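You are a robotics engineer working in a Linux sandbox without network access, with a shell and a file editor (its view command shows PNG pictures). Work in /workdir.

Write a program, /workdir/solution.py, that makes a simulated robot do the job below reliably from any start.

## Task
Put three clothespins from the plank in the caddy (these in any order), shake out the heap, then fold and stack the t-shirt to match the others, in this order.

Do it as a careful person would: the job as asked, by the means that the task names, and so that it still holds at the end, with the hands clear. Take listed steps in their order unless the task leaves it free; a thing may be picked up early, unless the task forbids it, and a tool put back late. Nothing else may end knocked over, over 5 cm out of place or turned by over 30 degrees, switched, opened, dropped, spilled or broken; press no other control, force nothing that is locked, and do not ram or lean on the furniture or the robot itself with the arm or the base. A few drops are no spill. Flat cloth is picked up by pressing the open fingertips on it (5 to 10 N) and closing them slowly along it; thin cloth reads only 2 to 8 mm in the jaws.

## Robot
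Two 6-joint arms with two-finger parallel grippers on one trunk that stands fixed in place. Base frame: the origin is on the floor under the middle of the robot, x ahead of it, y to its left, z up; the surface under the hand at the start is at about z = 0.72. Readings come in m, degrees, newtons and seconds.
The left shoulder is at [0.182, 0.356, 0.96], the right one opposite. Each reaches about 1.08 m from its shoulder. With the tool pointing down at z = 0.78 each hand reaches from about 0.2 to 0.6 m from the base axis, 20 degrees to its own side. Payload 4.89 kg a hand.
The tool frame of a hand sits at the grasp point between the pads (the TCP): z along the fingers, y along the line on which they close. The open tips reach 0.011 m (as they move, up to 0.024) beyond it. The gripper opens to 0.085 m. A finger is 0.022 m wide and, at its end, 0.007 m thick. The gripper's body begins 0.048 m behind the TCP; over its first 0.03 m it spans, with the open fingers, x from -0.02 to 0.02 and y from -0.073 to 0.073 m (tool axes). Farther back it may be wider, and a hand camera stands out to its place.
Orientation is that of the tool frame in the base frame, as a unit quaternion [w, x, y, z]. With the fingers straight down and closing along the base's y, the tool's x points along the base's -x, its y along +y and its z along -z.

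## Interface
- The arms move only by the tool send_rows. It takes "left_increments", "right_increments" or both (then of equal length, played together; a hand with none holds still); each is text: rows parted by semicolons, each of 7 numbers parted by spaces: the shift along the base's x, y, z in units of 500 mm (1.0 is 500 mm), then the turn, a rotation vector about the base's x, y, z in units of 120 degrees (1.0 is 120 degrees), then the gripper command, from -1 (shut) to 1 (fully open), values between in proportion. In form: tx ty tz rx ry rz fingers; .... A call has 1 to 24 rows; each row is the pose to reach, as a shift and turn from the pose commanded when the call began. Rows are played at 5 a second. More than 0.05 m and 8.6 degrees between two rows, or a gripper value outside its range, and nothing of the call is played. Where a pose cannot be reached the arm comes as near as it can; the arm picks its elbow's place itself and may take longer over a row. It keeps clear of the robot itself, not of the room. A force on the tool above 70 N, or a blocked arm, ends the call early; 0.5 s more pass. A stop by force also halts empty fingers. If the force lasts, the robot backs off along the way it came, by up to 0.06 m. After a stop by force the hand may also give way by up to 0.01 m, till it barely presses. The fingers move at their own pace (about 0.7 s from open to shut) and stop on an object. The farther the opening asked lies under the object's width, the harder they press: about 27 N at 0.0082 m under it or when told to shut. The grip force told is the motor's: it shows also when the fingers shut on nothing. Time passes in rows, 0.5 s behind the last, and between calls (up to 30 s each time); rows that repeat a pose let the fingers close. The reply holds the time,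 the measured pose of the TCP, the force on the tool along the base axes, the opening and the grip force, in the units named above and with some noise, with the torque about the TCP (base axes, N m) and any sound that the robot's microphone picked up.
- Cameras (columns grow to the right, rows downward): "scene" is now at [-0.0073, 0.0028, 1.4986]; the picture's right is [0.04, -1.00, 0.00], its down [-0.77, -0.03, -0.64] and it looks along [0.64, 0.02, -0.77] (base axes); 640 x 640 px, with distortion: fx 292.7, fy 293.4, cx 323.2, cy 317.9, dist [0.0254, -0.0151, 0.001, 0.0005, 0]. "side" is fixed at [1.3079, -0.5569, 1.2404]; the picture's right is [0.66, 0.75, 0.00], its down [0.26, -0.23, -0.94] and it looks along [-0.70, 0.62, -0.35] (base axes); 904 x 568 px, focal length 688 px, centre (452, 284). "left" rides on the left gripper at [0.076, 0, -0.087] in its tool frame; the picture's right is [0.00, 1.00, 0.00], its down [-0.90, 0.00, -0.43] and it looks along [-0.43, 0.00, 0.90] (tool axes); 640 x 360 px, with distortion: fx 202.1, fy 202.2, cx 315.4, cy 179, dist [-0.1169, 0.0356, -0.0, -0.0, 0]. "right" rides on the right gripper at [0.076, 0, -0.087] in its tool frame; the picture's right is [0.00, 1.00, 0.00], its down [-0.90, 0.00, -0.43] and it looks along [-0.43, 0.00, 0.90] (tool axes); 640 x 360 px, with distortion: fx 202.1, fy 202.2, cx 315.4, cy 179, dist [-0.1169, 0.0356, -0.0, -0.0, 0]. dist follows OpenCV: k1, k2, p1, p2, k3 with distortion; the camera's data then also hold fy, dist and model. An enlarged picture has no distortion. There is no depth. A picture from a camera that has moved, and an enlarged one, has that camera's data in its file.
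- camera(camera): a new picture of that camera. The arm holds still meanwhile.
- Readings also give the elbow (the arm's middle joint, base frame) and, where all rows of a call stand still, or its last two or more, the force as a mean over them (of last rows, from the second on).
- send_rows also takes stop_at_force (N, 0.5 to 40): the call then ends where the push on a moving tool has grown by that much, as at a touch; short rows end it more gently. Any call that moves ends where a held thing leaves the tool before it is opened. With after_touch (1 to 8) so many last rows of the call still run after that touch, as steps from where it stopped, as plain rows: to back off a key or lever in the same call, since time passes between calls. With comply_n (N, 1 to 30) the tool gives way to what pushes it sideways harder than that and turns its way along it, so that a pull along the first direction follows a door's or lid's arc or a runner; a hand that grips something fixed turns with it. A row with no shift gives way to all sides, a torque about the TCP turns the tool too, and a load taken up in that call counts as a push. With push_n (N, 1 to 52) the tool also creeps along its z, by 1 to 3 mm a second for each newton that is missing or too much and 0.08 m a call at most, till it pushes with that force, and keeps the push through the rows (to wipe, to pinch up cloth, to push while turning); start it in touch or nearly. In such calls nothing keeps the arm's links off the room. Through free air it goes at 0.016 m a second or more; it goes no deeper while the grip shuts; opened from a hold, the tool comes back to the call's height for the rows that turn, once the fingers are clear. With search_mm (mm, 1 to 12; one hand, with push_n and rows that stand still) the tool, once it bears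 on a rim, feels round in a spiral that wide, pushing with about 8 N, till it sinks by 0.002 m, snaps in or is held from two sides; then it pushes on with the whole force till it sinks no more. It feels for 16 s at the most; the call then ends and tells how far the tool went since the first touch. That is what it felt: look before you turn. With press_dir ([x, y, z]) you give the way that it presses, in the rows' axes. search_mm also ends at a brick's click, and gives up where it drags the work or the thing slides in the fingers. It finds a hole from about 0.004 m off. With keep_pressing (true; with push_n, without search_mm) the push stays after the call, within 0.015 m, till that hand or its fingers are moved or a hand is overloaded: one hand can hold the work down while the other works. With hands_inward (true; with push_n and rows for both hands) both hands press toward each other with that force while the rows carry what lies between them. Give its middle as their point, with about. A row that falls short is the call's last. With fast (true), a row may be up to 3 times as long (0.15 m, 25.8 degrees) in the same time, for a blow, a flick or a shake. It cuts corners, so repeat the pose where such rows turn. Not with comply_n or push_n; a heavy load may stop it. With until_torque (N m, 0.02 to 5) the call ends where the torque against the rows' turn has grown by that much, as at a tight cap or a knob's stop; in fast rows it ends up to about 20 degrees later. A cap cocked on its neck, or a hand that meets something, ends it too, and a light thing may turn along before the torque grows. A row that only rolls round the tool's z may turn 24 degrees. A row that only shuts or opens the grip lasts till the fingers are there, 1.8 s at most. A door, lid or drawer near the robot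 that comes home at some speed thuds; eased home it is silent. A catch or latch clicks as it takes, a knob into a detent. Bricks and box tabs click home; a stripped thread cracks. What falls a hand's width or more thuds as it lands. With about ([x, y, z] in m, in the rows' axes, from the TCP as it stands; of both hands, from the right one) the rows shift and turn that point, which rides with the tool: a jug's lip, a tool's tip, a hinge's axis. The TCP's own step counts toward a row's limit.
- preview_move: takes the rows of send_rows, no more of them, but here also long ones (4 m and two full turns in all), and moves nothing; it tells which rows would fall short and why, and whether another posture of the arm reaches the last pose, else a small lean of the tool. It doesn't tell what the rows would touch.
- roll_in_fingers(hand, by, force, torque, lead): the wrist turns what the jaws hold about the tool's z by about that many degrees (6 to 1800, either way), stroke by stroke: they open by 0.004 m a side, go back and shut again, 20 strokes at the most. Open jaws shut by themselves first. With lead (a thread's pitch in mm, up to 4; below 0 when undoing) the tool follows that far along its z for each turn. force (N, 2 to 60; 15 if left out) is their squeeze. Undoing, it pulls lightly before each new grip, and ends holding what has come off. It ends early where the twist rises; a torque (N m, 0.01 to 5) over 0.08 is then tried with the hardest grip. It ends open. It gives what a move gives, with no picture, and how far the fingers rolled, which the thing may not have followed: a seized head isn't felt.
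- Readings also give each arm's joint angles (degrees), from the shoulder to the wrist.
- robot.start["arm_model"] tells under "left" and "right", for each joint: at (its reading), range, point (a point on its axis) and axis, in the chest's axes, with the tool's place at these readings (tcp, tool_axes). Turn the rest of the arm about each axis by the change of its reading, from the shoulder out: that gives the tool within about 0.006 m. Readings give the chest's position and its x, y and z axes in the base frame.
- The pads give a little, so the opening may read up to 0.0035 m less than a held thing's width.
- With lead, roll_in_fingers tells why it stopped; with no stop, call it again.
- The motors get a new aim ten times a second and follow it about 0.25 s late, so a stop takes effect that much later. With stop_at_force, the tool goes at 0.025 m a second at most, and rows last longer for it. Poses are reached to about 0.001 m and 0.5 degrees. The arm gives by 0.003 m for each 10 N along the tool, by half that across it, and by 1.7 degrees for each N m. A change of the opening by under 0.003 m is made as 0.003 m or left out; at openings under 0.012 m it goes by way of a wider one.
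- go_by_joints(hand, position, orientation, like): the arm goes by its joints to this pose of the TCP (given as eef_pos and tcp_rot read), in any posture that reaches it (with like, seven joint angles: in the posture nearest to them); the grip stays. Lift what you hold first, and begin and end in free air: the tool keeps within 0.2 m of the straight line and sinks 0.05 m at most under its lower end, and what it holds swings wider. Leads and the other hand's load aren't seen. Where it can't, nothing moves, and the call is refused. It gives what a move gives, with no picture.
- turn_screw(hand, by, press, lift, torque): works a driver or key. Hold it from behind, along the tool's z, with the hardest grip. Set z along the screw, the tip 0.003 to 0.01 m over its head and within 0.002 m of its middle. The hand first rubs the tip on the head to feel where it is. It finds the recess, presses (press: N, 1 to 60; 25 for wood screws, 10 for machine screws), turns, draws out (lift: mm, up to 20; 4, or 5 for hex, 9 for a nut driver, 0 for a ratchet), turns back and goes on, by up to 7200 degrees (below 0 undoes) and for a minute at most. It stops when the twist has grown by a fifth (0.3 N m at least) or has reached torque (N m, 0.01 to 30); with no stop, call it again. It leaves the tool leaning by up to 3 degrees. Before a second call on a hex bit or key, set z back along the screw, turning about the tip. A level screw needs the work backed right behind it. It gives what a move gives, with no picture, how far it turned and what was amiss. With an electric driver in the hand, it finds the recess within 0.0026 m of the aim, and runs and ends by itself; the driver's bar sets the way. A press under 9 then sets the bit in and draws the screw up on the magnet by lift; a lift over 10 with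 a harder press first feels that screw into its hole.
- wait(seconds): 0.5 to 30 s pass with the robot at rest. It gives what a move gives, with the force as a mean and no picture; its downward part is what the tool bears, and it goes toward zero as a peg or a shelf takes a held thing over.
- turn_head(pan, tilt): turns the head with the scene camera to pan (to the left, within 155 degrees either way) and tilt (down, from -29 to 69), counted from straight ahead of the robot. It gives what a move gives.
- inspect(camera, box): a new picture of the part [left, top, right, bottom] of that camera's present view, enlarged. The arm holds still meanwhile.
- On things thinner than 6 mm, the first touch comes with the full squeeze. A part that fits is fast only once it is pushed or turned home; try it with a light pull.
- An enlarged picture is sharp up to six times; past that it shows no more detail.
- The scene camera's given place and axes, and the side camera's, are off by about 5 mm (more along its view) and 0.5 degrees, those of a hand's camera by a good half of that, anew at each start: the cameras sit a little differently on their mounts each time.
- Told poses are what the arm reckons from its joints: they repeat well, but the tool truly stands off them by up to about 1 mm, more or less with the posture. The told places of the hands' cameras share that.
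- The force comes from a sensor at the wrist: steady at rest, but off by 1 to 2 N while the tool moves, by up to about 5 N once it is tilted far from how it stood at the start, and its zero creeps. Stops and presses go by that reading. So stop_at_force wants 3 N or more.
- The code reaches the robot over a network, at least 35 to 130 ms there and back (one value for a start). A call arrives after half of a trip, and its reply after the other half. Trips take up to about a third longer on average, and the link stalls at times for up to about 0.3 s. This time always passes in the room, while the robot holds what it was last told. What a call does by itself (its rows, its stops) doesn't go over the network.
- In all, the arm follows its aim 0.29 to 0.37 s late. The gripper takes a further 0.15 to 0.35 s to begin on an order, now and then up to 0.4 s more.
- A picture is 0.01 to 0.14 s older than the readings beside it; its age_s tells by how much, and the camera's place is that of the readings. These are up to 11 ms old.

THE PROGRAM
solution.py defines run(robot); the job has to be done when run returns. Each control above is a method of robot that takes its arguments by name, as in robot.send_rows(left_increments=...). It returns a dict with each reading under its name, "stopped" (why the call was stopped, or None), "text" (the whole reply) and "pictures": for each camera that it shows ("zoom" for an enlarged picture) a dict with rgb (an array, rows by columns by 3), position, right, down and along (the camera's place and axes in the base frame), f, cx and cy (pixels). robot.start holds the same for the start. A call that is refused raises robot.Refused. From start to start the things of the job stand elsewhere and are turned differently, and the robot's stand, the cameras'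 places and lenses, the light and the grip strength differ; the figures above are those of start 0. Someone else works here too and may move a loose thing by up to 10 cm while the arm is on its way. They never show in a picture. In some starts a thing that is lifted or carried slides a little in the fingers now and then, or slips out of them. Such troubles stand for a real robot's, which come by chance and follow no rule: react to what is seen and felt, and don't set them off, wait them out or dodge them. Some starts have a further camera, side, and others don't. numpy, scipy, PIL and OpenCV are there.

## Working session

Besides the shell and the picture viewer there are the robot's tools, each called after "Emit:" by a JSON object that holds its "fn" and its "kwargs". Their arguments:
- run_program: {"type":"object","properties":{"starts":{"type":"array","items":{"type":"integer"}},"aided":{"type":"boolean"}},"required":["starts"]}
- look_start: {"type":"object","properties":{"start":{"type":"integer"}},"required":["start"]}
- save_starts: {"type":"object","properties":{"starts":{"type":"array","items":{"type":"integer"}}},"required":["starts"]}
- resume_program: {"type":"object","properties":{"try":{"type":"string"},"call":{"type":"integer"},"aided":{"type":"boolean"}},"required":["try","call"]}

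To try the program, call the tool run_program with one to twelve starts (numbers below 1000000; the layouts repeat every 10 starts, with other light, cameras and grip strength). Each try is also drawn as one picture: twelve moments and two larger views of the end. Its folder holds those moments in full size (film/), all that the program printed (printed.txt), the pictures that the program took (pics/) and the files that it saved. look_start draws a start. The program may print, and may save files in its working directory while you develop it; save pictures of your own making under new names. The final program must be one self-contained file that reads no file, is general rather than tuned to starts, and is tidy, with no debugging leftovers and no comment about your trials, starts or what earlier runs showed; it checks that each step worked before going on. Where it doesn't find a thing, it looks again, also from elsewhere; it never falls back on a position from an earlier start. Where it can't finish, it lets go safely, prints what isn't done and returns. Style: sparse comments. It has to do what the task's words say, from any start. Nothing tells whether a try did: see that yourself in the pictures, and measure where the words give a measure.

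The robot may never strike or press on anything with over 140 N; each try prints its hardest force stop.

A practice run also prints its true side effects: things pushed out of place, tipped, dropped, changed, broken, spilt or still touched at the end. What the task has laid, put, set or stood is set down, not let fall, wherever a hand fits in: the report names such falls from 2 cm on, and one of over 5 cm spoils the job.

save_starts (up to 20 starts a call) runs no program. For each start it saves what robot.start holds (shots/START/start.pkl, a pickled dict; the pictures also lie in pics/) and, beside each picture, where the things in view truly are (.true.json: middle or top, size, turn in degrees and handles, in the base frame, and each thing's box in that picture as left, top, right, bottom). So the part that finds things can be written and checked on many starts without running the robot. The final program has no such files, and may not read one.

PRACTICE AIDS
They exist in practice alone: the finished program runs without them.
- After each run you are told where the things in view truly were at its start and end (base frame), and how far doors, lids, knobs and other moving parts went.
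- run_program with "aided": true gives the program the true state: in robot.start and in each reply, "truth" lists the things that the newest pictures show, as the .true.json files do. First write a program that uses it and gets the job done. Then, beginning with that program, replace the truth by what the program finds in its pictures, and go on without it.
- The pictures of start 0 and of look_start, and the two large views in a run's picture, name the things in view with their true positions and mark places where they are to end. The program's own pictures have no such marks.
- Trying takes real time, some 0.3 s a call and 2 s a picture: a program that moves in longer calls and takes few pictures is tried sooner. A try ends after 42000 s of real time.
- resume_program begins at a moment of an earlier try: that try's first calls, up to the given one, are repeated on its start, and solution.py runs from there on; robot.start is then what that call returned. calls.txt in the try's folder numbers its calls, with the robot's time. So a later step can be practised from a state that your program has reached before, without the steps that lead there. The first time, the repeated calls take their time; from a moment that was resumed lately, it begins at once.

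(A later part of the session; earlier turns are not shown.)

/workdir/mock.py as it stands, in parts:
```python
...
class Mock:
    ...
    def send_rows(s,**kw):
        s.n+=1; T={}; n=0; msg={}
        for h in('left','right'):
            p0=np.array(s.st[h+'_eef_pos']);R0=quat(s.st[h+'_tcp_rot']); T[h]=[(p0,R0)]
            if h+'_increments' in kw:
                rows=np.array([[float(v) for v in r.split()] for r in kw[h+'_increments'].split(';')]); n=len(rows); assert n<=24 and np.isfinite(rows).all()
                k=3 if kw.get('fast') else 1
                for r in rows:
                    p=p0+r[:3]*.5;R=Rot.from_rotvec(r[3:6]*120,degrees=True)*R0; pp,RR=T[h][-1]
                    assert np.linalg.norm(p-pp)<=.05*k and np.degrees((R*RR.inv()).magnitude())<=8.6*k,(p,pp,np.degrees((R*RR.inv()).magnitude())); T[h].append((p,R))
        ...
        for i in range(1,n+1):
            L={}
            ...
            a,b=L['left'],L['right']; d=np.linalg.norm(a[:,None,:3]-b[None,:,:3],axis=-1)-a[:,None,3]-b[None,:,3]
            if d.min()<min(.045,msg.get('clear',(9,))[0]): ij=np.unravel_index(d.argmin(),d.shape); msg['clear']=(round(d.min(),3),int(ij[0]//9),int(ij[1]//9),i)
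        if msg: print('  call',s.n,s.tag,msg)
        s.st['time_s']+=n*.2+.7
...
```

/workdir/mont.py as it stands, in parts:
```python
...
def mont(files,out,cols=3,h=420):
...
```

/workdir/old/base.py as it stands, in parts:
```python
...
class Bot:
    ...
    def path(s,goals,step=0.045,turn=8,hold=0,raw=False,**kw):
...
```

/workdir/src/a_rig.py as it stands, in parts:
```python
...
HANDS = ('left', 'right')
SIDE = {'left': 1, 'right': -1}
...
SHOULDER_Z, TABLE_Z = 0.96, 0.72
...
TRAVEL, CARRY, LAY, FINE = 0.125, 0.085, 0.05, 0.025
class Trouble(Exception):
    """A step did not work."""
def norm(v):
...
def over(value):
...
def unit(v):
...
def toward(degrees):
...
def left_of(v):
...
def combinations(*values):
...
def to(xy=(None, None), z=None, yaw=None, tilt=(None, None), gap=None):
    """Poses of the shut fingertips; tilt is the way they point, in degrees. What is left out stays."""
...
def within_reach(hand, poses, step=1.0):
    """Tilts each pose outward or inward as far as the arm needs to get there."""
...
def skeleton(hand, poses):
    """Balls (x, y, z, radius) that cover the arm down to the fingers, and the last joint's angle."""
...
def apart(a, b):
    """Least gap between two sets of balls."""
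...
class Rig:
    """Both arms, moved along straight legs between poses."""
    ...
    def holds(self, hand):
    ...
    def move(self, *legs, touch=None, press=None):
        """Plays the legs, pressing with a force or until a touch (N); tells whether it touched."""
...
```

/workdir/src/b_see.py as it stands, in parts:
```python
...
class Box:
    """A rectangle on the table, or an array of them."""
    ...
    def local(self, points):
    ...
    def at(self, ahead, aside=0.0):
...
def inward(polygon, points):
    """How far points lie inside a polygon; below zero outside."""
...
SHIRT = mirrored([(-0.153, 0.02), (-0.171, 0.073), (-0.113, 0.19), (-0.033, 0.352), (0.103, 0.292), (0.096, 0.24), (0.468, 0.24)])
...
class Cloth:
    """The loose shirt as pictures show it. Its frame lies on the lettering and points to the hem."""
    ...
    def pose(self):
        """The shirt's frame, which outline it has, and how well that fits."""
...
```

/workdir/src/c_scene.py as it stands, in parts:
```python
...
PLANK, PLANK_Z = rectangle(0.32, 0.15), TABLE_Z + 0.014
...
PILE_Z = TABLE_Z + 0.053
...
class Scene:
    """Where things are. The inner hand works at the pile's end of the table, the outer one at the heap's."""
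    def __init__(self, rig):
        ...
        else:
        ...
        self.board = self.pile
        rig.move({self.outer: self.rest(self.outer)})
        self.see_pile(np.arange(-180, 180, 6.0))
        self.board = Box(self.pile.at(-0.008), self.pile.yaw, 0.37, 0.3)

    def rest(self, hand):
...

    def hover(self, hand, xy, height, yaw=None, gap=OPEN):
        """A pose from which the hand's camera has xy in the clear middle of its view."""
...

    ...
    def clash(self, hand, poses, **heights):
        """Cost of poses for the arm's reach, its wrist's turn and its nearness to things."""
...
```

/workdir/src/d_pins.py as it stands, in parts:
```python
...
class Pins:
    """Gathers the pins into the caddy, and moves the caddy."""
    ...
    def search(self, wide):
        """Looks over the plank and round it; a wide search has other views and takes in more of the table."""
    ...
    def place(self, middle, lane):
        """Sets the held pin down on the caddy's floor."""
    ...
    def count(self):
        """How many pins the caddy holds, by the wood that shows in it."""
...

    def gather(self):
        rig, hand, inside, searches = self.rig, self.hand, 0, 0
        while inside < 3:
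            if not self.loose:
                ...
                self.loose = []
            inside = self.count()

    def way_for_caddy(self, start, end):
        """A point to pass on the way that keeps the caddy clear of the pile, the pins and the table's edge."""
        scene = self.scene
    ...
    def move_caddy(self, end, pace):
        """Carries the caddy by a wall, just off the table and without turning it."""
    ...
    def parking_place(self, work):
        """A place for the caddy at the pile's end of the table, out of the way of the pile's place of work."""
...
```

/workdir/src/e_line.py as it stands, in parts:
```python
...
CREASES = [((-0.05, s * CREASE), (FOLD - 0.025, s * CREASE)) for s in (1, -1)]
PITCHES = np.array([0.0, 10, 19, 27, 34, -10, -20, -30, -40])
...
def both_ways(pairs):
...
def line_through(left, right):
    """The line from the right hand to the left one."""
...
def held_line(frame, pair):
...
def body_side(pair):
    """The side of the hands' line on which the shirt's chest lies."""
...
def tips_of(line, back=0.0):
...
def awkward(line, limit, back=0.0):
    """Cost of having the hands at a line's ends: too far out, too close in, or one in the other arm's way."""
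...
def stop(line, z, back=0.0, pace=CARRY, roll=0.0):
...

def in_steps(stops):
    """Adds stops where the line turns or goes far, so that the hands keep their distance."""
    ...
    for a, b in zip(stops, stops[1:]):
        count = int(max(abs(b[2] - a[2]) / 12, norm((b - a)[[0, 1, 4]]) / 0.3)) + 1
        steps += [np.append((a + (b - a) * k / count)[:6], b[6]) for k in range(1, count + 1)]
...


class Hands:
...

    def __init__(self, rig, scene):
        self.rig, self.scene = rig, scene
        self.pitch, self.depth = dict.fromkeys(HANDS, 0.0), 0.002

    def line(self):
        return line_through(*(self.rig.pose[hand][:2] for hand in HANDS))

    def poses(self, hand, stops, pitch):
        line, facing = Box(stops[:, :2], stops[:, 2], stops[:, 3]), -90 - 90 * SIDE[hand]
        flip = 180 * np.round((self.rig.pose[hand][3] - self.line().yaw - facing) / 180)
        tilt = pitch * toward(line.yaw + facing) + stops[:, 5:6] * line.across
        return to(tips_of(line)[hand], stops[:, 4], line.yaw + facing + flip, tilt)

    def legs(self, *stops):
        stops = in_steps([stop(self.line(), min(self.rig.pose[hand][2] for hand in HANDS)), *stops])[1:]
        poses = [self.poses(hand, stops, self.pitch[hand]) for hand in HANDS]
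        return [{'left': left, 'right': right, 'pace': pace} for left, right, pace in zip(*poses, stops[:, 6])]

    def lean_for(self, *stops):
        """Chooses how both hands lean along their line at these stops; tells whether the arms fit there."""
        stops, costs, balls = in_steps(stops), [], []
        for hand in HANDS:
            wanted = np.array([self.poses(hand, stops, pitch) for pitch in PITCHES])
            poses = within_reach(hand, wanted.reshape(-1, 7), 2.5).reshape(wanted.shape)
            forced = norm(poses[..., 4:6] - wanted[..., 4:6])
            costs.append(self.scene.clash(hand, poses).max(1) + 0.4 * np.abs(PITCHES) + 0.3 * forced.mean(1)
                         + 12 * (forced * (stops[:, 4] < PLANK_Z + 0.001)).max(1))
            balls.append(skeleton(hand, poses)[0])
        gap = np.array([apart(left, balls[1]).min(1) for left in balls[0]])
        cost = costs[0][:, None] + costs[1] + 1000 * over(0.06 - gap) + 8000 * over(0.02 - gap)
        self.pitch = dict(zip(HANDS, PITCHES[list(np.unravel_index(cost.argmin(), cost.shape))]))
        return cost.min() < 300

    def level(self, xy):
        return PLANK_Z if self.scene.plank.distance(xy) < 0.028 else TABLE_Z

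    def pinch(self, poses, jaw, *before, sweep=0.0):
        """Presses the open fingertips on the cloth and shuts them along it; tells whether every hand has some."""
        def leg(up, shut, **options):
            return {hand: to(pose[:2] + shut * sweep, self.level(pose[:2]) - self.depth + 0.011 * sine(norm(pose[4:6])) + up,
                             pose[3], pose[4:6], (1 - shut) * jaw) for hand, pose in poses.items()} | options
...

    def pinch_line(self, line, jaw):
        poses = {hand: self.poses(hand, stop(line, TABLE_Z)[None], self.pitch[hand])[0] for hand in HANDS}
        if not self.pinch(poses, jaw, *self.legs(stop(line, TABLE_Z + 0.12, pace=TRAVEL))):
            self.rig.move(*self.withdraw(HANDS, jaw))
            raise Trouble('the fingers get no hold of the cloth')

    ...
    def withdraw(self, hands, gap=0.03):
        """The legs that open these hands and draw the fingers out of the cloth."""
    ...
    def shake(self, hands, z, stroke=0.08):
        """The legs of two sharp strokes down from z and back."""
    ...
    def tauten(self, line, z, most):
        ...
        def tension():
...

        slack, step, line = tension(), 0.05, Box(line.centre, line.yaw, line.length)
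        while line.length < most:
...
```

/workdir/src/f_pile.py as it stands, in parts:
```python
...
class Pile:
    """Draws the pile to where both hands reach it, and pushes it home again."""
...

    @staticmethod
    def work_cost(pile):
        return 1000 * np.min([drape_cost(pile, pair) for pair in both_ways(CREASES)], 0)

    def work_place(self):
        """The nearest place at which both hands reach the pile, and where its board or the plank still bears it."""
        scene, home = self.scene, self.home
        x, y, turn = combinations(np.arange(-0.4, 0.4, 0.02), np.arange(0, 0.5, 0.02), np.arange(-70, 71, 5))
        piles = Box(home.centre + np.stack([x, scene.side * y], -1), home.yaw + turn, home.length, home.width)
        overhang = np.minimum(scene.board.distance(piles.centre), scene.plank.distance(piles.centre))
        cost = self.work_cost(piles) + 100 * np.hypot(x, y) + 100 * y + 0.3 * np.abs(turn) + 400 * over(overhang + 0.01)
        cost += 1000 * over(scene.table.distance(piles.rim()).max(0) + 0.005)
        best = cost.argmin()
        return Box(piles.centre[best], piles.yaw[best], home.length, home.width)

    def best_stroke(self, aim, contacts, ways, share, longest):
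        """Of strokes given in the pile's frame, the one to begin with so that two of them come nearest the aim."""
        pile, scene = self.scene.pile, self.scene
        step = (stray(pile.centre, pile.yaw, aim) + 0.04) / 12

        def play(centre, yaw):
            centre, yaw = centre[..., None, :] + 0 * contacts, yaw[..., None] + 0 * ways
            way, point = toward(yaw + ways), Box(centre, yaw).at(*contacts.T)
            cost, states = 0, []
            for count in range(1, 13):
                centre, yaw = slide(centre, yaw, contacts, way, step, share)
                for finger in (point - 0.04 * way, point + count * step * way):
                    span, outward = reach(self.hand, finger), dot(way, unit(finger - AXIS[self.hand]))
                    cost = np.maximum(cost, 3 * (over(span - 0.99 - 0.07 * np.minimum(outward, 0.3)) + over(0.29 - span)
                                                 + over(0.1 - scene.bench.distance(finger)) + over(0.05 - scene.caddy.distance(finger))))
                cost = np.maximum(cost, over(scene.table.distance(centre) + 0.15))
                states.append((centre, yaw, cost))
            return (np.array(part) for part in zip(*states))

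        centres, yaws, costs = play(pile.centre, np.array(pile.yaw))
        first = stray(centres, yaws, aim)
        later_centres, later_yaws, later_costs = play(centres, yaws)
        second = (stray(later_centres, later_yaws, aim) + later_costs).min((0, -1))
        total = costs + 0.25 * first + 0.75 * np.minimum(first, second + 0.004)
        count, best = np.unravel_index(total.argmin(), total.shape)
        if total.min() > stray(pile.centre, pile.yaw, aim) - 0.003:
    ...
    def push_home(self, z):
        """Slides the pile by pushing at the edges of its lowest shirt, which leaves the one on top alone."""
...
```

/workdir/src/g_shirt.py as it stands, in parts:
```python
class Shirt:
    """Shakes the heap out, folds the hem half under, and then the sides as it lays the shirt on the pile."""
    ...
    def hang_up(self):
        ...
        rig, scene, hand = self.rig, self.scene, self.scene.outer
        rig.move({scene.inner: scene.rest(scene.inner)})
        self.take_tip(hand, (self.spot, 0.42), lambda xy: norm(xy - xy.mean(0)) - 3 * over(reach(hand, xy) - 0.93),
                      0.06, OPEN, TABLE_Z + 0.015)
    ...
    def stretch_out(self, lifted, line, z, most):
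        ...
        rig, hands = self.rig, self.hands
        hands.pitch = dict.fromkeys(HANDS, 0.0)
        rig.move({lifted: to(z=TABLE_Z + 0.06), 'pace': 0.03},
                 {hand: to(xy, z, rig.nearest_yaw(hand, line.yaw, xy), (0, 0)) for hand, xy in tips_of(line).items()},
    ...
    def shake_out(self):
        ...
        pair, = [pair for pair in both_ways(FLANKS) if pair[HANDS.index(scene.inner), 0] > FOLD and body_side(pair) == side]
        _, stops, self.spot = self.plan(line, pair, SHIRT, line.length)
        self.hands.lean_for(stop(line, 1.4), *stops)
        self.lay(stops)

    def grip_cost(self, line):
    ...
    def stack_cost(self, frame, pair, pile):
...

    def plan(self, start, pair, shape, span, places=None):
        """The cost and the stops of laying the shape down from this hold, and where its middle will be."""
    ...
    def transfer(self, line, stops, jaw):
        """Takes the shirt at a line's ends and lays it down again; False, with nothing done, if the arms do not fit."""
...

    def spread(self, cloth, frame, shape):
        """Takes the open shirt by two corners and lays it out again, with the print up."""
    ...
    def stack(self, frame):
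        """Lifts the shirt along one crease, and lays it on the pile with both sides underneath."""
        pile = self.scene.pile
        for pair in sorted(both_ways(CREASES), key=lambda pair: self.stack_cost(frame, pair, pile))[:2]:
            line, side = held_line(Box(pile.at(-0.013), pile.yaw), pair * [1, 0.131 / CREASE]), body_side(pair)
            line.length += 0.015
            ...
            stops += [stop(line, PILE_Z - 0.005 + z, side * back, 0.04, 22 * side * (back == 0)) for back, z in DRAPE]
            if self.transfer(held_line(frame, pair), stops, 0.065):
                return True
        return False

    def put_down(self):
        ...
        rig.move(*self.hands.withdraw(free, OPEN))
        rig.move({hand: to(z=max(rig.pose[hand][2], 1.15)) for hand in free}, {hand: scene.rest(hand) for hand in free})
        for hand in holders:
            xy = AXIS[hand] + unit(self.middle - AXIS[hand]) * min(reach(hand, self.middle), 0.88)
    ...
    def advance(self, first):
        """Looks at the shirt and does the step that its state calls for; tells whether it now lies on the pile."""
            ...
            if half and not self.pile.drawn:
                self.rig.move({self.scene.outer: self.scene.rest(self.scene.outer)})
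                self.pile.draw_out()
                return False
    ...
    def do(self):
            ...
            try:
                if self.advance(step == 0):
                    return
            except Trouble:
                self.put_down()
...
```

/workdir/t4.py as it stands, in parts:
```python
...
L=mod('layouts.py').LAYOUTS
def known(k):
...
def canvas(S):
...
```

View /workdir/v/m.jpg

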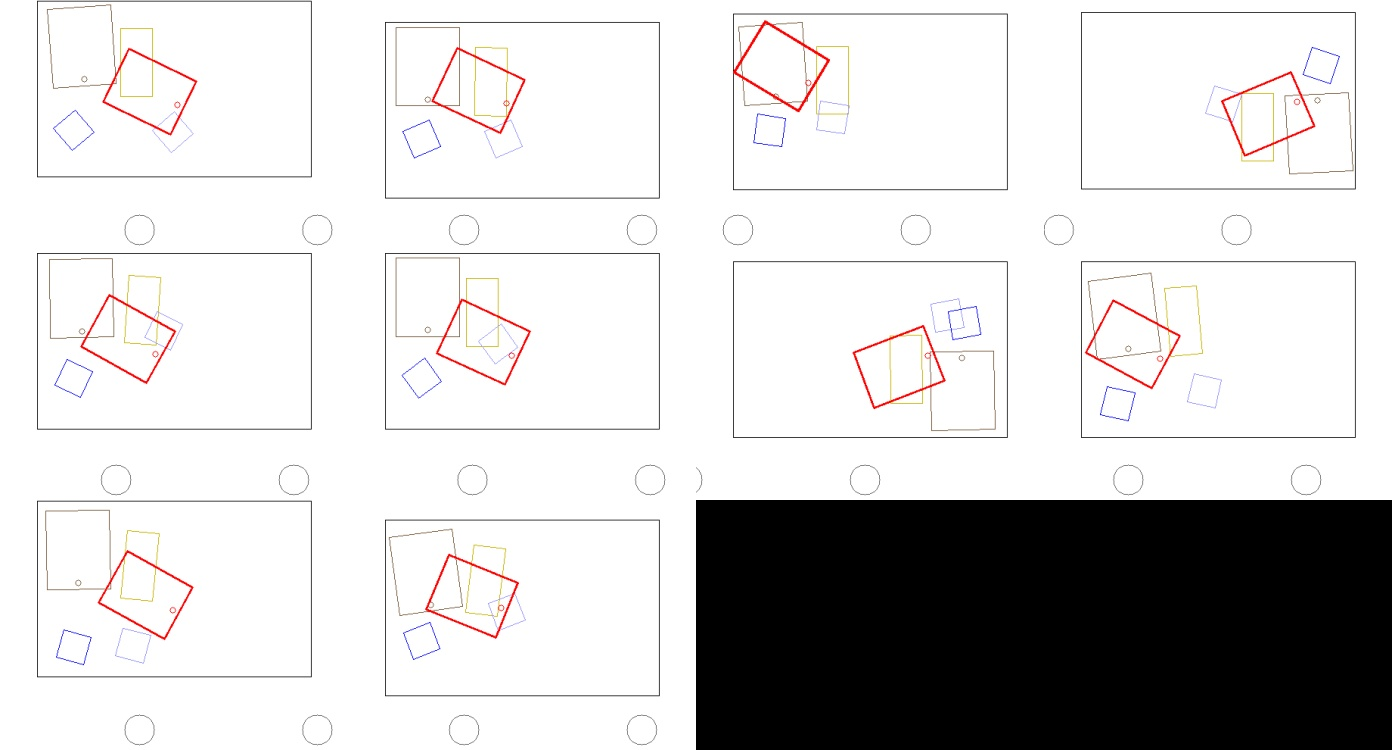

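```bash
cd /workdir && cat > src/z_run.py <<'E'
def attempt(undone, what, step):
    try:
        step()
        return True
    except Trouble as trouble:
        undone.append('%s (%s)' % (what, trouble))
        return False


def do_job(rig, undone):
    scene = Scene(rig)
    pins, pile, caddy_home = Pins(rig, scene), Pile(rig, scene), scene.caddy.centre

    def clear_pins():
        pins.search(0)
        pins.move_caddy(pins.parking_place(pile.work), 0.03)
        pins.gather()

    def return_caddy():
        pins.move_caddy(caddy_home, 0.008)
        if stacked:
            pins.gather(pins.count())

    stacked = attempt(undone, 'the clothespins, and so the shirt', clear_pins) \
        and attempt(undone, 'folding and stacking the shirt', Shirt(rig, scene, pile).do)
    attempt(undone, 'putting the pile back', lambda: pile.push_home(PILE_Z - (0.003 if stacked else 0.012)))
    attempt(undone, 'putting the caddy back', return_caddy)
    scene.clear(HANDS)


def run(robot):
    undone = []
    attempt(undone, 'the job', lambda: do_job(Rig(robot), undone))
    print('Not done: ' + '; '.join(undone) if undone else 'The pins are in the caddy and the shirt is on its pile.')
E
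python - <<'E'
p='/workdir/src/c_scene.py'; s=open(p).read()
s=s.replace('''    def hover(self''','''    def clear(self, hands):
        """Takes these hands up and back to their sides."""
        self.rig.move({hand: to(z=max(self.rig.pose[hand][2], 1.1)) for hand in hands}, {hand: self.rest(hand) for hand in hands})

    def hover(self''')
s=s.replace("        rig.move({self.outer: self.rest(self.outer)})\n","        self.clear([self.outer])\n")
open(p,'w').write(s)
p='/workdir/src/d_pins.py'; s=open(p).read()
s=s.replace('''    def gather(self):
        rig, hand, inside, searches = self.rig, self.hand, 0, 0
''','''    def gather(self, inside=0):
        rig, hand, searches = self.rig, self.hand, 0
''').replace('''            inside = self.count()

''','''            inside = self.count()
        self.loose = []

''')
open(p,'w').write(s)
p='/workdir/src/g_shirt.py'; s=open(p).read()
s=s.replace("        rig.move({scene.inner: scene.rest(scene.inner)})\n","        scene.clear([scene.inner])\n")
s=s.replace("        rig.move({hand: to(z=max(rig.pose[hand][2], 1.15)) for hand in free}, {hand: scene.rest(hand) for hand in free})\n","        scene.clear(free)\n")
s=s.replace("                self.rig.move({self.scene.outer: self.scene.rest(self.scene.outer)})\n","                self.scene.clear([self.scene.outer])\n")
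s=s.replace('''                if self.advance(step == 0):
                    return
''','''                if self.advance(step == 0):
                    return self.scene.clear([self.scene.outer])
''')
open(p,'w').write(s)
E
cat > mock3.py <<'E'
import sys; sys.path.insert(0,'/workdir')
from t4 import *
import mock,os
def go(k,up=True,mess=False):
    S=known(k); R=mock.Mock(k); rig=Rig(R); S.rig=rig; P=Pile(rig,S); N=Pins(rig,S); S.caddy=Box(N.parking_place(P.work),S.caddy.yaw,.135,.135)
    S.clear(HANDS); sh=Shirt(rig,S,P); st={'stage':'heap','poly':np.array(L[k][0])+toward(np.arange(0,360,40))*.14,'chest':None}; plans={}; ims=[]
    def see(pictures,z=0):
        c=Cloth.__new__(Cloth); c.grid=g=sh.grid; s=st['stage']; pose=rig.pose; pl=st['poly']; c.chest=st['chest']
        if s=='hang_up' and rig.holds(S.outer):
            w=unit(pose[S.outer][4:6]); e=pose[S.outer][:2]; pl=np.array([e-.47*w,e-.2*w+.08*left_of(w),e-.2*w-.08*left_of(w)])
        if s=='open_diagonal':
            a=pose[S.inner][:2]; pl=np.array([a,a+[0,S.side*.7],a+[.44,S.side*.3]]); c.chest=Box(a,0.) if up else None
        c.mask=inward(pl,g.xy)>0; c.points=g.xy[c.mask]; return c
    sh.see=see
    def wrapm(o,name,pre=None,post=None):
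        f=getattr(o,name)
        def g(*a,**kw):
            if pre: pre(*a)
            t=time.time(); r=f(*a,**kw)
            if post: post(r,time.time()-t,*a)
            return r
        setattr(o,name,g)
    for n in ('hang_up','open_diagonal','fold_across','spread','stack'):
        wrapm(sh,n,(lambda n: lambda *a: (st.update(stage=n),setattr(R,'tag',n)))(n))
    wrapm(sh,'plan',post=lambda r,t,start,pair,shape,*a: plans.update({id(r[1]):(pair,shape,r,start)}))
    wrapm(sh,'places',post=lambda r,t,*a: print('   places %.1fs min %.3f'%(t,r[1].min())))
    wrapm(sh.hands,'lean_for',post=lambda r,t,*a: print('   lean',r,sh.hands.pitch,'%.1fs'%t))
    def laid(r,t,stops,*lift):
        im,px,box=canvas(S); box(S.pile,(0,0,255)); box(P.work,(200,200,255))
        if id(stops) in plans:
            pair,shape,r,start=plans[id(stops)]; l=line_through(*pair); e=stops[-1]; yaw=e[2]-l.yaw; f=Box(e[:2]-Box(0,yaw).at(*l.centre),yaw)
            st.update(stage='flat',poly=f.at(*shape.T),chest=f); cv2.polylines(im,[px(st['poly'])],True,(0,128,255),2); print('  laid',R.tag,'cost %.3f'%r[0],f.centre,round(yaw),'t %.0f'%R.st['time_s'])
        for s,col in [(lift[0],(0,160,0))]*1 if lift else []: cv2.polylines(im,[px(list(tips_of(Box(s[:2],s[2],s[3])).values()))],False,col,2)
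        for s in stops: cv2.polylines(im,[px(list(tips_of(Box(s[:2],s[2],s[3])).values()))],False,(200,0,200),1)
        ims.append(im)
    wrapm(sh,'lay',post=laid)
    ta=sh.hands.tauten; sh.hands.tauten=lambda line,z,most: ta(line,z,.7 if most>.72 else .5)
    def draw_out(): S.pile=P.work; P.drawn=True
    P.draw_out=draw_out
    ar=sh.advance; cnt=[0]
    def adv(first):
        cnt[0]+=1
        if cnt[0]>6: raise SystemError
        try: return ar(first)
        except Trouble as e: print('  TROUBLE',e); raise
    sh.advance=adv
    try: sh.do()
    except SystemError: print('  ENDLESS')
    print(k,'time %.0f calls %d'%(R.st['time_s'],R.n)); return ims
if __name__=='__main__':
    ims=[]
    for k in sys.argv[1:]: ims+=(go(int(k[0]),k[1:]!='d')+[np.zeros((330,460,3),np.uint8)]*3)[:3]
    mont(ims,'v/m.jpg',6 if len(ims)>9 else 3,190 if len(ims)>9 else 260)
E
python mock3.py 0 1 2 3
```

```text
   places 0.3s min 0.000
   lean True {'left': np.float64(0.0), 'right': np.float64(0.0)} 0.0s
  laid open_diagonal cost 0.262 [ 0.575 -0.075] 60 t 54
   places 0.3s min 0.007
   lean True {'left': np.float64(0.0), 'right': np.float64(-20.0)} 0.0s
  laid fold_across cost 0.012 [ 0.635 -0.135] 60 t 71
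   lean True {'left': np.float64(0.0), 'right': np.float64(0.0)} 0.0s
  call 35 stack {'clear': (np.float64(0.023), 1, 4, 2)}
0 time 96 calls 35
   places 0.3s min 0.000
   lean True {'left': np.float64(0.0), 'right': np.float64(0.0)} 0.0s
  laid open_diagonal cost 0.278 [ 0.565 -0.125] 60 t 54
   places 0.3s min 0.004
   lean True {'left': np.float64(0.0), 'right': np.float64(-30.0)} 0.0s
  call 24 fold_across {'j6 right': -166}
  call 25 fold_across {'j6 right': -166}
  laid fold_across cost 0.006 [ 0.595 -0.095] 68 t 71
   lean True {'left': np.float64(0.0), 'right': np.float64(0.0)} 0.0s
  call 35 stack {'clear': (np.float64(0.037), 1, 4, 2)}
1 time 96 calls 35
   places 0.3s min 0.000
   lean True {'left': np.float64(0.0), 'right': np.float64(0.0)} 0.0s
  laid open_diagonal cost 0.330 [ 0.695 -0.415] 82 t 57
   places 0.4s min 0.001
   lean True {'left': np.float64(-20.0), 'right': np.float64(-40.0)} 0.0s
  call 23 fold_across {'clear': (np.float64(0.007), 6, 4, 6), 'j6 right': -171}
  call 24 fold_across {'j6 right': -174, 'clear': (np.float64(-0.001), 4, 1, 17), 'mast left': np.float64(0.07)}
  call 25 fold_across {'j6 right': -165, 'clear': (np.float64(-0.007), 4, 1, 3), 'mast left': np.float64(0.07)}
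  call 26 fold_across {'clear': (np.float64(0.008), 6, 4, 3)}
  laid fold_across cost 0.030 [ 0.605 -0.385] 45 t 74
   lean True {'left': np.float64(-40.0), 'right': np.float64(34.0)} 0.0s
  call 31 stack {'clear': (np.float64(0.025), 4, 6, 22)}
  call 32 stack {'clear': (np.float64(0.012), 4, 7, 14)}
  call 33 stack {'clear': (np.float64(0.017), 4, 6, 3)}
  call 34 stack {'clear': (np.float64(0.017), 4, 6, 4)}
  call 35 stack {'clear': (np.float64(0.006), 4, 7, 1)}
2 time 100 calls 35
   places 0.3s min 0.000
   lean True {'left': np.float64(0.0), 'right': np.float64(0.0)} 0.0s
  laid open_diagonal cost 0.215 [0.52  0.055] -52 t 54
   places 0.3s min 0.013
   lean True {'left': np.float64(0.0), 'right': np.float64(-30.0)} 0.1s
  call 24 fold_across {'j6 right': -166}
  call 25 fold_across {'j6 right': -166}
  call 26 fold_across {'j6 right': -166}
  laid fold_across cost 0.094 [ 0.61  -0.095] 68 t 72
   lean False {'left': np.float64(34.0), 'right': np.float64(-40.0)} 0.0s
   lean True {'left': np.float64(27.0), 'right': np.float64(-20.0)} 0.0s
  call 33 stack {'mast left': np.float64(0.07), 'clear': (np.float64(0.025), 4, 1, 16)}
  call 36 stack {'clear': (np.float64(0.028), 8, 4, 2)}
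3 time 98 calls 36
```

View /workdir/v/m.jpg

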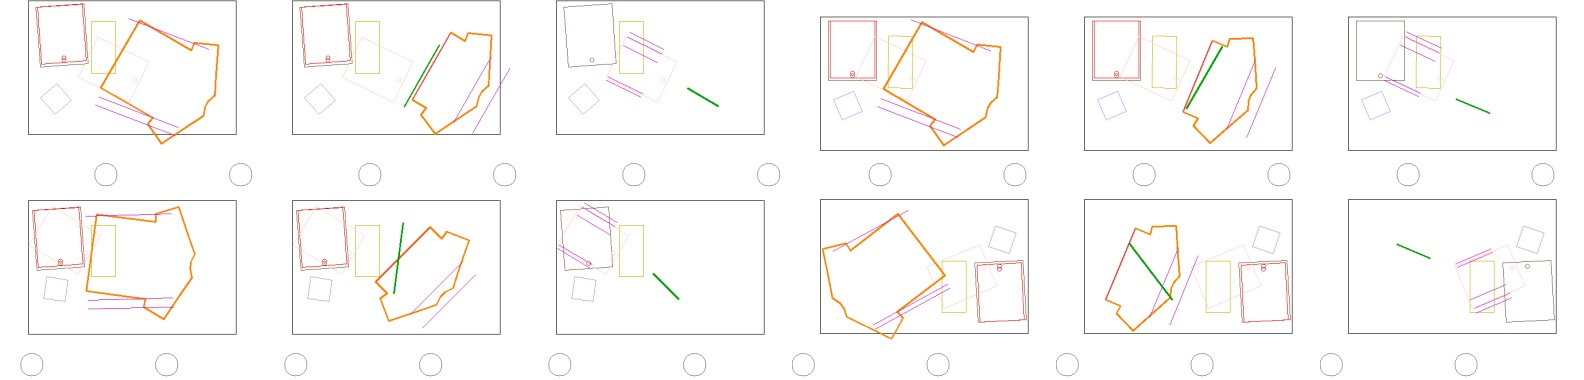

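```bash
cd /workdir && python - <<'E'
p='src/e_line.py'; s=open(p).read()
a=s.index("    def __init__(self, rig, scene):"); b=s.index("    def level(self")
s=s[:a]+'''    def __init__(self, rig, scene):
        self.rig, self.scene = rig, scene
        self.style, self.depth = dict.fromkeys(HANDS, (0.0, 0.0)), 0.002

    def line(self):
        return line_through(*(self.rig.pose[hand][:2] for hand in HANDS))

    def flip(self, hand):
        """By how much the hand is turned from facing the other one, in half turns."""
        return 180 * np.round((self.rig.pose[hand][3] - self.line().yaw + 90 + 90 * SIDE[hand]) / 180)

    @staticmethod
    def poses(hand, stops, pitch, flip):
        line, facing = Box(stops[:, :2], stops[:, 2], stops[:, 3]), -90 - 90 * SIDE[hand]
        tilt = pitch * toward(line.yaw + facing) + stops[:, 5:6] * line.across
        return to(tips_of(line)[hand], stops[:, 4], line.yaw + facing + flip, tilt)

    def legs(self, *stops):
        stops = in_steps([stop(self.line(), min(self.rig.pose[hand][2] for hand in HANDS)), *stops])[1:]
        poses = [self.poses(hand, stops, *self.style[hand]) for hand in HANDS]
        return [{'left': left, 'right': right, 'pace': pace} for left, right, pace in zip(*poses, stops[:, 6])]

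    def fit(self, stops, holding):
        """How hard these stops are for the arms, and the lean and turn of each hand with which they are easiest."""
        stops, costs, balls, styles = in_steps(stops, 0.17), [], [], []
        for hand in HANDS:
            style = np.stack(combinations(PITCHES, [self.flip(hand)] if holding else (0, 180 * SIDE[hand])), -1)
            wanted = np.array([self.poses(hand, stops, *each) for each in style])
            poses = within_reach(hand, wanted.reshape(-1, 7), 2.5).reshape(wanted.shape)
            forced = norm(poses[..., 4:6] - wanted[..., 4:6])
            cost = self.scene.clash(hand, poses).max(1) + np.abs(style) @ (0.4, 0.03) + 0.3 * forced.mean(1)
            cost += 12 * (forced * (stops[:, 4] < PLANK_Z + 0.001)).max(1)
            best = np.argsort(cost)[:12]
            costs.append(cost[best])
            styles.append(style[best])
            balls.append(skeleton(hand, poses[best])[0])
        gap = np.array([apart(left, balls[1]).min(1) for left in balls[0]])
        cost = costs[0][:, None] + costs[1] + 1000 * over(0.06 - gap) + 8000 * over(0.025 - gap)
        best = np.unravel_index(cost.argmin(), cost.shape)
        return cost.min(), {hand: style[index] for hand, style, index in zip(HANDS, styles, best)}

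'''+s[b:]
s=s.replace("def in_steps(stops):","def in_steps(stops, longest=0.3):").replace("norm((b - a)[[0, 1, 4]]) / 0.3)","norm((b - a)[[0, 1, 4]]) / longest)")
s=s.replace('''    def pinch_line(self, line, jaw):
        poses = {hand: self.poses(hand, stop(line, TABLE_Z)[None], self.pitch[hand])[0] for hand in HANDS}
        if not self.pinch(poses, jaw, *self.legs(stop(line, TABLE_Z + 0.12, pace=TRAVEL))):
''','''    def pinch_line(self, place, jaw):
        poses = {hand: self.poses(hand, place[None], *self.style[hand])[0] for hand in HANDS}
        if not self.pinch(poses, jaw, *self.legs(np.append(place[:4], (TABLE_Z + 0.12, 0, TRAVEL)))):
''')
s=s.replace('''        slack, step, line = tension()''','''        self.style = {hand: (0, self.flip(hand)) for hand in HANDS}
        slack, step, line = tension()''')
open(p,'w').write(s)

p='src/g_shirt.py'; s=open(p).read()
s=s.replace("        hands.pitch = dict.fromkeys(HANDS, 0.0)\n","")
s=s.replace('''        _, stops, self.spot = self.plan(line, pair, SHIRT, line.length)
        self.hands.lean_for(stop(line, 1.4), *stops)
        self.lay(stops)
''','''        plans = self.plans(line, pair, SHIRT, line.length, self.places(SHIRT), 10)
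        if not self.lay([(cost, [stop(line, 1.4)], stops, spot) for cost, stops, spot in plans]):
            raise Trouble('the arms have no room to lay the shirt down')
''')
a=s.index("    def plan(self"); b=s.index("    def spread(self")
s=s[:a]+'''    @staticmethod
    def plans(start, pair, shape, span, places, count):
        """Different ways to lay the shape down from this hold: the cost, the stops and where its middle will be."""
        frames, cost = places
        side, drop = body_side(pair), np.abs(line_through(*pair).local(shape)[:, 1]).max()
        lines = held_line(frames, pair)
        lines.length = span
        halfway = Box((start.centre + lines.at(0, 0.8 * side * drop)) / 2, (start.yaw + lines.yaw) / 2, span)
        cost = cost + awkward(lines, 0.94) + awkward(lines, 1.0, 0.8 * side * drop) + awkward(halfway, 0.97)
        cost += 0.0003 * np.abs(lines.yaw - start.yaw) + 0.2 * awkward(lines, 1.0, side * (drop + 0.06))
        tried, spots = 0, frames.at(shape[:, 0].mean() + 0.07 * (shape is SHIRT))
        for _ in range(count):
            best = (cost + tried).argmin()
            tried = tried + (norm(lines.centre - lines.centre[best]) / 0.08 + np.abs(lines.yaw - lines.yaw[best]) / 16 < 1)
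            line, backs = Box(lines.centre[best], lines.yaw[best], span), np.linspace(0.8 * drop, drop + 0.06, 8)
            back = side * backs[(awkward(line, 1.01, side * backs) - 0.5 * backs).argmin()]
            yield cost[best], [stop(line, TABLE_Z + drop + 0.13, back), stop(line, TABLE_Z + drop + 0.02, back),
                               stop(line, TABLE_Z + 0.76 * drop, 0.8 * side * drop, LAY),
                               stop(line, TABLE_Z + 0.025, 0, LAY, 15 * side)], spots[best]

    @staticmethod
    def lifting(line, stops):
        """The stops from a line on the table up to where a lay begins."""
        return [stop(line, TABLE_Z), stop(line, TABLE_Z + 0.06, pace=0.03), stop(Box(line.centre, line.yaw, stops[0][3]), stops[0][4] - 0.04)]

    def lay(self, plans, jaw=None):
        """Takes the shirt up unless it is held, shakes it and lays it down by the best plan; False if the arms fit none."""
        rig, hands, best = self.rig, self.hands, (np.inf,)
        for cost, lift, stops, spot in sorted(plans, key=lambda plan: plan[0])[:14]:
            if cost < best[0]:
                effort, style = hands.fit(lift + stops, not jaw)
                if effort < 160 and cost + effort / 1000 < best[0]:
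                    best = cost + effort / 1000, lift, stops, spot, style
        if best[0] == np.inf:
            return False
        _, lift, stops, spot, hands.style = best
        if jaw:
            hands.pinch_line(lift[0], jaw)
        rig.move(*hands.legs(*lift[1:], stops[0]), *hands.shake(HANDS, stops[0][4], 0.06))
        if not all(rig.holds(hand) for hand in HANDS):
            raise Trouble('the shirt has slipped')
        rig.move(*hands.legs(*stops, stops[-1]))
        rig.move(*hands.withdraw(HANDS))
        self.spot = spot
        return True

    def lay_anew(self, holds, shape, jaw):
        """Lays the shape out by the best of these (line, pair, span, cost) holds."""
        places, plans = self.places(shape), []
        for line, pair, span, extra in holds:
            if self.grip_cost(line) < 0.45:
                plans += [(cost + extra + self.grip_cost(line), self.lifting(line, stops), stops, spot)
                          for cost, stops, spot in self.plans(line, pair, shape, span, places, 5)]
        return self.lay(plans, jaw)

'''+s[b:]
s=s.replace('''        pile = self.scene.pile
        for pair in sorted(both_ways(CREASES), key=lambda pair: self.stack_cost(frame, pair, pile))[:2]:
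''','''        pile, plans = self.scene.pile, []
        for pair in both_ways(CREASES):
''').replace('''            if self.transfer(held_line(frame, pair), stops, 0.065):
                return True
        return False
''','''            plans.append((self.stack_cost(frame, pair, pile), self.lifting(held_line(frame, pair), stops), stops, pile.centre))
        return self.lay(plans, 0.065)
''')
open(p,'w').write(s)
p='src/c_scene.py'; s=open(p).read()
s=s.replace("max(self.rig.pose[hand][2], 1.1))","max(self.rig.pose[hand][2], 0.9))")
open(p,'w').write(s)
p='mock3.py'; s=open(p).read()
a=s.index("    wrapm(sh,'plan'"); b=s.index("    ta=sh.hands")
s=s[:a]+'''    pl=sh.plans
    def plans_(start,pair,shape,*a):
        for r in pl(start,pair,shape,*a): plans[tuple(r[1][-1])]=(pair,shape,r); yield r
    sh.plans=plans_; fits=[]; last={}
    wrapm(sh.hands,'fit',post=lambda r,t,*a: fits.append(round(r[0])))
    wrapm(sh.hands,'pinch_line',pre=lambda p,j: last.update(grip=p))
    wrapm(sh.hands,'legs',pre=lambda *s: last.update(stops=s))
    def laid(r,t,*a):
        print('  ',R.tag,r,'%.1fs'%t,fits,[tuple(map(int,v)) for v in sh.hands.style.values()],end=' '); fits.clear()
        if not r: return print()
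        im,px,box=canvas(S); box(S.pile,(0,0,255)); box(P.work,(200,200,255)); stops=last['stops']
        if tuple(stops[-1]) in plans:
            pair,shape,r=plans[tuple(stops[-1])]; l=line_through(*pair); e=stops[-1]; yaw=e[2]-l.yaw; f=Box(e[:2]-Box(0,yaw).at(*l.centre),yaw)
            st.update(stage='flat',poly=f.at(*shape.T),chest=f); cv2.polylines(im,[px(st['poly'])],True,(0,128,255),2); print('cost %.3f'%r[0],f.centre,round(yaw),end='')
        print()
        if 'grip' in last: s=last.pop('grip'); cv2.polylines(im,[px(list(tips_of(Box(s[:2],s[2],s[3])).values()))],False,(0,160,0),2)
        for s in stops: cv2.polylines(im,[px(list(tips_of(Box(s[:2],s[2],s[3])).values()))],False,(200,0,200),1)
        cv2.putText(im,'%d %s'%(k,R.tag),(5,320),0,.8,(0,0,0),2); ims.append(im)
    wrapm(sh,'lay',post=laid)
'''+s[b:]
s=s.replace("(go(int(k[0]),k[1:]!='d')+[np.zeros((330,460,3),np.uint8)]*3)[:3]","go(int(k[0]),k[1:]!='d')[:4]")
open(p,'w').write(s)
p='mock.py'; s=open(p).read()
s=s.replace("print('  call',s.n,s.tag,msg)","print('        call',s.n,s.tag,str(msg).replace('np.float64',''))").replace("min(.045,msg","min(.035,msg")
open(p,'w').write(s)
E
python mock3.py 0 1 2 3 4 6 7 0d 2d 3d 6d 7d
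```

```text
   open_diagonal True 0.2s [25, 86, 23] [(0, 180), (0, -180)] cost 0.262 [ 0.575 -0.075] 60
   fold_across True 0.3s [18, 61, 15] [(0, 0), (-20, -180)] cost 0.012 [ 0.635 -0.135] 60
   stack True 0.2s [17] [(0, 0), (0, 0)] 
0 time 99 calls 36
   open_diagonal True 0.1s [23, 25] [(0, 180), (0, -180)] cost 0.278 [ 0.565 -0.125] 60
   fold_across True 0.5s [23, 16, 38, 59, 14] [(0, 0), (-20, -180)] cost 0.006 [ 0.625 -0.125] 60
   stack True 0.2s [16] [(0, 0), (0, 0)] 
1 time 99 calls 36
   open_diagonal True 0.1s [20] [(0, 0), (0, -180)] cost 0.330 [ 0.695 -0.415] 82
        call 23 fold_across {'clear': ((0.023), 6, 4, 13)}
        call 27 fold_across {'clear': ((0.035), 6, 4, 4)}
   fold_across True 0.6s [219, 50, 85, 63, 59] [(-20, 0), (-30, -180)] cost 0.036 [ 0.665 -0.265] 52
   stack False 0.3s [270, 675, 3432, 6018] [(-20, 0), (-30, -180)] 
   spread False 0.4s [324, 698, 166, 826, 1339] [(-20, 0), (-30, -180)] 
   open_diagonal True 0.1s [18] [(0, 0), (0, -180)] cost 0.386 [ 0.665 -0.475] 82
        call 51 fold_across {'clear': ((0.014), 6, 4, 14)}
        call 55 fold_across {'clear': ((0.01), 6, 4, 3)}
   fold_across True 0.6s [221, 70, 86, 72, 71] [(-20, 0), (-40, -180)] cost 0.036 [ 0.665 -0.265] 52
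        call 56 fold_across {'clear': ((0.027), 6, 4, 1)}
   stack False 0.3s [270, 675, 3432, 6018] [(-20, 0), (-40, -180)] 
   spread False 0.4s [324, 698, 166, 826, 1339] [(-20, 0), (-40, -180)] 
   open_diagonal True 0.1s [18] [(0, 0), (0, -180)] cost 0.386 [ 0.665 -0.475] 82
  ENDLESS
2 time 206 calls 75
   open_diagonal True 0.1s [16] [(0, 0), (0, -180)] cost 0.215 [0.52  0.055] -52
   fold_across True 0.6s [28, 23, 9, 40, 9] [(0, 0), (0, 0)] cost 0.104 [ 0.61  -0.065] 52
        call 30 stack {'clear': ((0.034), 4, 6, 16)}
        call 31 stack {'clear': ((0.033), 4, 6, 2)}
        call 32 stack {'mast left': (0.08), 'clear': ((0.02), 4, 1, 16)}
   stack True 0.3s [484, 51] [(10, 0), (-20, 0)] 
3 time 96 calls 35
   open_diagonal True 0.2s [24, 22, 22] [(0, 180), (0, -180)] cost 0.277 [ 0.685 -0.335] 82
        call 26 fold_across {'clear': ((0.035), 4, 1, 3)}
   fold_across True 0.5s [24, 79, 18, 20, 18] [(-10, 0), (-30, -180)] cost 0.012 [ 0.655 -0.185] 60
   stack True 0.2s [18] [(0, 0), (0, 0)] 
4 time 99 calls 36
        call 6 hang_up {'clear': ((0.029), 8, 4, 17)}
   open_diagonal True 0.1s [18] [(0, 0), (0, -180)] cost 0.229 [ 0.495 -0.025] -52
   fold_across True 0.6s [35, 26, 51, 14, 61] [(0, 0), (-10, 0)] cost 0.103 [ 0.645 -0.145] 53
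   stack False 0.6s [529, 220, 4780, 5928] [(0, 0), (-10, 0)] 
   spread True 0.4s [342, 107, 18] [(0, 0), (0, 0)] cost 0.207 [ 0.465 -0.085] 8
   fold_across True 0.5s [31, 48, 57, 11, 22] [(0, 0), (-10, 0)] cost 0.087 [ 0.645 -0.145] 52
   stack False 0.6s [529, 220, 4780, 5928] [(0, 0), (-10, 0)] 
   spread True 0.4s [342, 107, 18] [(0, 0), (0, 0)] cost 0.207 [ 0.465 -0.085] 8
  ENDLESS
6 time 126 calls 43
   open_diagonal True 0.1s [22] [(0, 180), (0, -180)] cost 0.235 [ 0.675 -0.395] 82
   fold_across True 0.6s [40, 41, 63, 39, 40] [(-20, 0), (-20, -180)] cost 0.016 [ 0.615 -0.155] 60
        call 32 stack {'clear': ((0.018), 4, 6, 16)}
        call 33 stack {'clear': ((-0.005), 4, 6, 24)}
        call 34 stack {'clear': ((-0.008), 4, 6, 3)}
        call 35 stack {'clear': ((-0.011), 4, 6, 4)}
   stack True 0.2s [74] [(-40, 0), (34, 0)] 
        call 36 stack {'clear': ((-0.014), 4, 6, 1)}
7 time 100 calls 36
   open_diagonal False 0.3s [1019, 919, 1800, 1203, 1112, 1436, 855, 841, 929, 1096] [(0, 180), (0, -180)] 
  TROUBLE the arms have no room to lay the shirt down
   open_diagonal False 0.3s [1019, 919, 1800, 1203, 1112, 1436, 855, 841, 929, 1096] [(0, 180), (0, -180)] 
  TROUBLE the arms have no room to lay the shirt down
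   open_diagonal False 0.3s [1019, 919, 1800, 1203, 1112, 1436, 855, 841, 929, 1096] [(0, 180), (0, -180)] 
  TROUBLE the arms have no room to lay the shirt down
   open_diagonal False 0.3s [1019, 919, 1800, 1203, 1112, 1436, 855, 841, 929, 1096] [(0, 180), (0, -180)] 
  TROUBLE the arms have no room to lay the shirt down
   open_diagonal False 0.3s [1019, 919, 1800, 1203, 1112, 1436, 855, 841, 929, 1096] [(0, 180), (0, -180)] 
  TROUBLE the arms have no room to lay the shirt down
   open_diagonal False 0.3s [1019, 919, 1800, 1203, 1112, 1436, 855, 841, 929, 1096] [(0, 180), (0, -180)] 
  TROUBLE the arms have no room to lay the shirt down
  ENDLESS
0 time 318 calls 127
   open_diagonal False 0.4s [1311, 1006, 1738, 1265, 928, 1215, 1061, 1133, 1518, 911] [(0, 0), (0, -180)] 
  TROUBLE the arms have no room to lay the shirt down
   open_diagonal False 0.4s [1311, 1006, 1738, 1265, 928, 1215, 1061, 1133, 1518, 911] [(0, 0), (0, -180)] 
  TROUBLE the arms have no room to lay the shirt down
   open_diagonal False 0.4s [1311, 1006, 1738, 1265, 928, 1215, 1061, 1133, 1518, 911] [(0, 0), (0, -180)] 
  TROUBLE the arms have no room to lay the shirt down
   open_diagonal False 0.4s [1311, 1006, 1738, 1265, 928, 1215, 1061, 1133, 1518, 911] [(0, 0), (0, -180)] 
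  TROUBLE the arms have no room to lay the shirt down
   open_diagonal False 0.4s [1311, 1006, 1738, 1265, 928, 1215, 1061, 1133, 1518, 911] [(0, 0), (0, -180)] 
  TROUBLE the arms have no room to lay the shirt down
   open_diagonal False 0.4s [1311, 1006, 1738, 1265, 928, 1215, 1061, 1133, 1518, 911] [(0, 0), (0, -180)] 
  TROUBLE the arms have no room to lay the shirt down
  ENDLESS
2 time 330 calls 127
   open_diagonal False 0.5s [1034, 1254, 1110, 993, 1424, 923, 924, 1097, 1170, 1122] [(0, 0), (0, -180)] 
  TROUBLE the arms have no room to lay the shirt down
   open_diagonal False 0.3s [1034, 1254, 1110, 993, 1424, 923, 924, 1097, 1170, 1122] [(0, 0), (0, -180)] 
  TROUBLE the arms have no room to lay the shirt down
   open_diagonal False 0.4s [1034, 1254, 1110, 993, 1424, 923, 924, 1097, 1170, 1122] [(0, 0), (0, -180)] 
  TROUBLE the arms have no room to lay the shirt down
   open_diagonal False 0.3s [1034, 1254, 1110, 993, 1424, 923, 924, 1097, 1170, 1122] [(0, 0), (0, -180)] 
  TROUBLE the arms have no room to lay the shirt down
   open_diagonal False 0.3s [1034, 1254, 1110, 993, 1424, 923, 924, 1097, 1170, 1122] [(0, 0), (0, -180)] 
  TROUBLE the arms have no room to lay the shirt down
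   open_diagonal False 0.4s [1034, 1254, 1110, 993, 1424, 923, 924, 1097, 1170, 1122] [(0, 0), (0, -180)] 
  TROUBLE the arms have no room to lay the shirt down
  ENDLESS
3 time 314 calls 127
        call 6 hang_up {'clear': ((0.029), 8, 4, 17)}
   open_diagonal False 0.4s [1366, 1110, 1221, 792, 1132, 1184, 881, 1279, 947, 818] [(0, 0), (0, -180)] 
  TROUBLE the arms have no room to lay the shirt down
        call 27 hang_up {'clear': ((0.029), 8, 4, 17)}
   open_diagonal False 0.4s [1366, 1110, 1221, 792, 1132, 1184, 881, 1279, 947, 818] [(0, 0), (0, -180)] 
  TROUBLE the arms have no room to lay the shirt down
        call 48 hang_up {'clear': ((0.029), 8, 4, 17)}
   open_diagonal False 0.5s [1366, 1110, 1221, 792, 1132, 1184, 881, 1279, 947, 818] [(0, 0), (0, -180)] 
  TROUBLE the arms have no room to lay the shirt down
        call 69 hang_up {'clear': ((0.029), 8, 4, 17)}
   open_diagonal False 0.4s [1366, 1110, 1221, 792, 1132, 1184, 881, 1279, 947, 818] [(0, 0), (0, -180)] 
  TROUBLE the arms have no room to lay the shirt down
        call 90 hang_up {'clear': ((0.029), 8, 4, 17)}
   open_diagonal False 0.4s [1366, 1110, 1221, 792, 1132, 1184, 881, 1279, 947, 818] [(0, 0), (0, -180)] 
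  TROUBLE the arms have no room to lay the shirt down
        call 111 hang_up {'clear': ((0.029), 8, 4, 17)}
   open_diagonal False 0.4s [1366, 1110, 1221, 792, 1132, 1184, 881, 1279, 947, 818] [(0, 0), (0, -180)] 
  TROUBLE the arms have no room to lay the shirt down
  ENDLESS
6 time 311 calls 127
   open_diagonal False 0.4s [1051, 989, 1918, 1581, 1573, 1070, 1154, 1355, 1566, 1114] [(0, 180), (0, -180)] 
  TROUBLE the arms have no room to lay the shirt down
   open_diagonal False 0.4s [1051, 989, 1918, 1581, 1573, 1070, 1154, 1355, 1566, 1114] [(0, 180), (0, -180)] 
  TROUBLE the arms have no room to lay the shirt down
   open_diagonal False 0.4s [1051, 989, 1918, 1581, 1573, 1070, 1154, 1355, 1566, 1114] [(0, 180), (0, -180)] 
  TROUBLE the arms have no room to lay the shirt down
   open_diagonal False 0.4s [1051, 989, 1918, 1581, 1573, 1070, 1154, 1355, 1566, 1114] [(0, 180), (0, -180)] 
  TROUBLE the arms have no room to lay the shirt down
   open_diagonal False 0.4s [1051, 989, 1918, 1581, 1573, 1070, 1154, 1355, 1566, 1114] [(0, 180), (0, -180)] 
  TROUBLE the arms have no room to lay the shirt down
   open_diagonal False 0.4s [1051, 989, 1918, 1581, 1573, 1070, 1154, 1355, 1566, 1114] [(0, 180), (0, -180)] 
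  TROUBLE the arms have no room to lay the shirt down
  ENDLESS
7 time 328 calls 127
```

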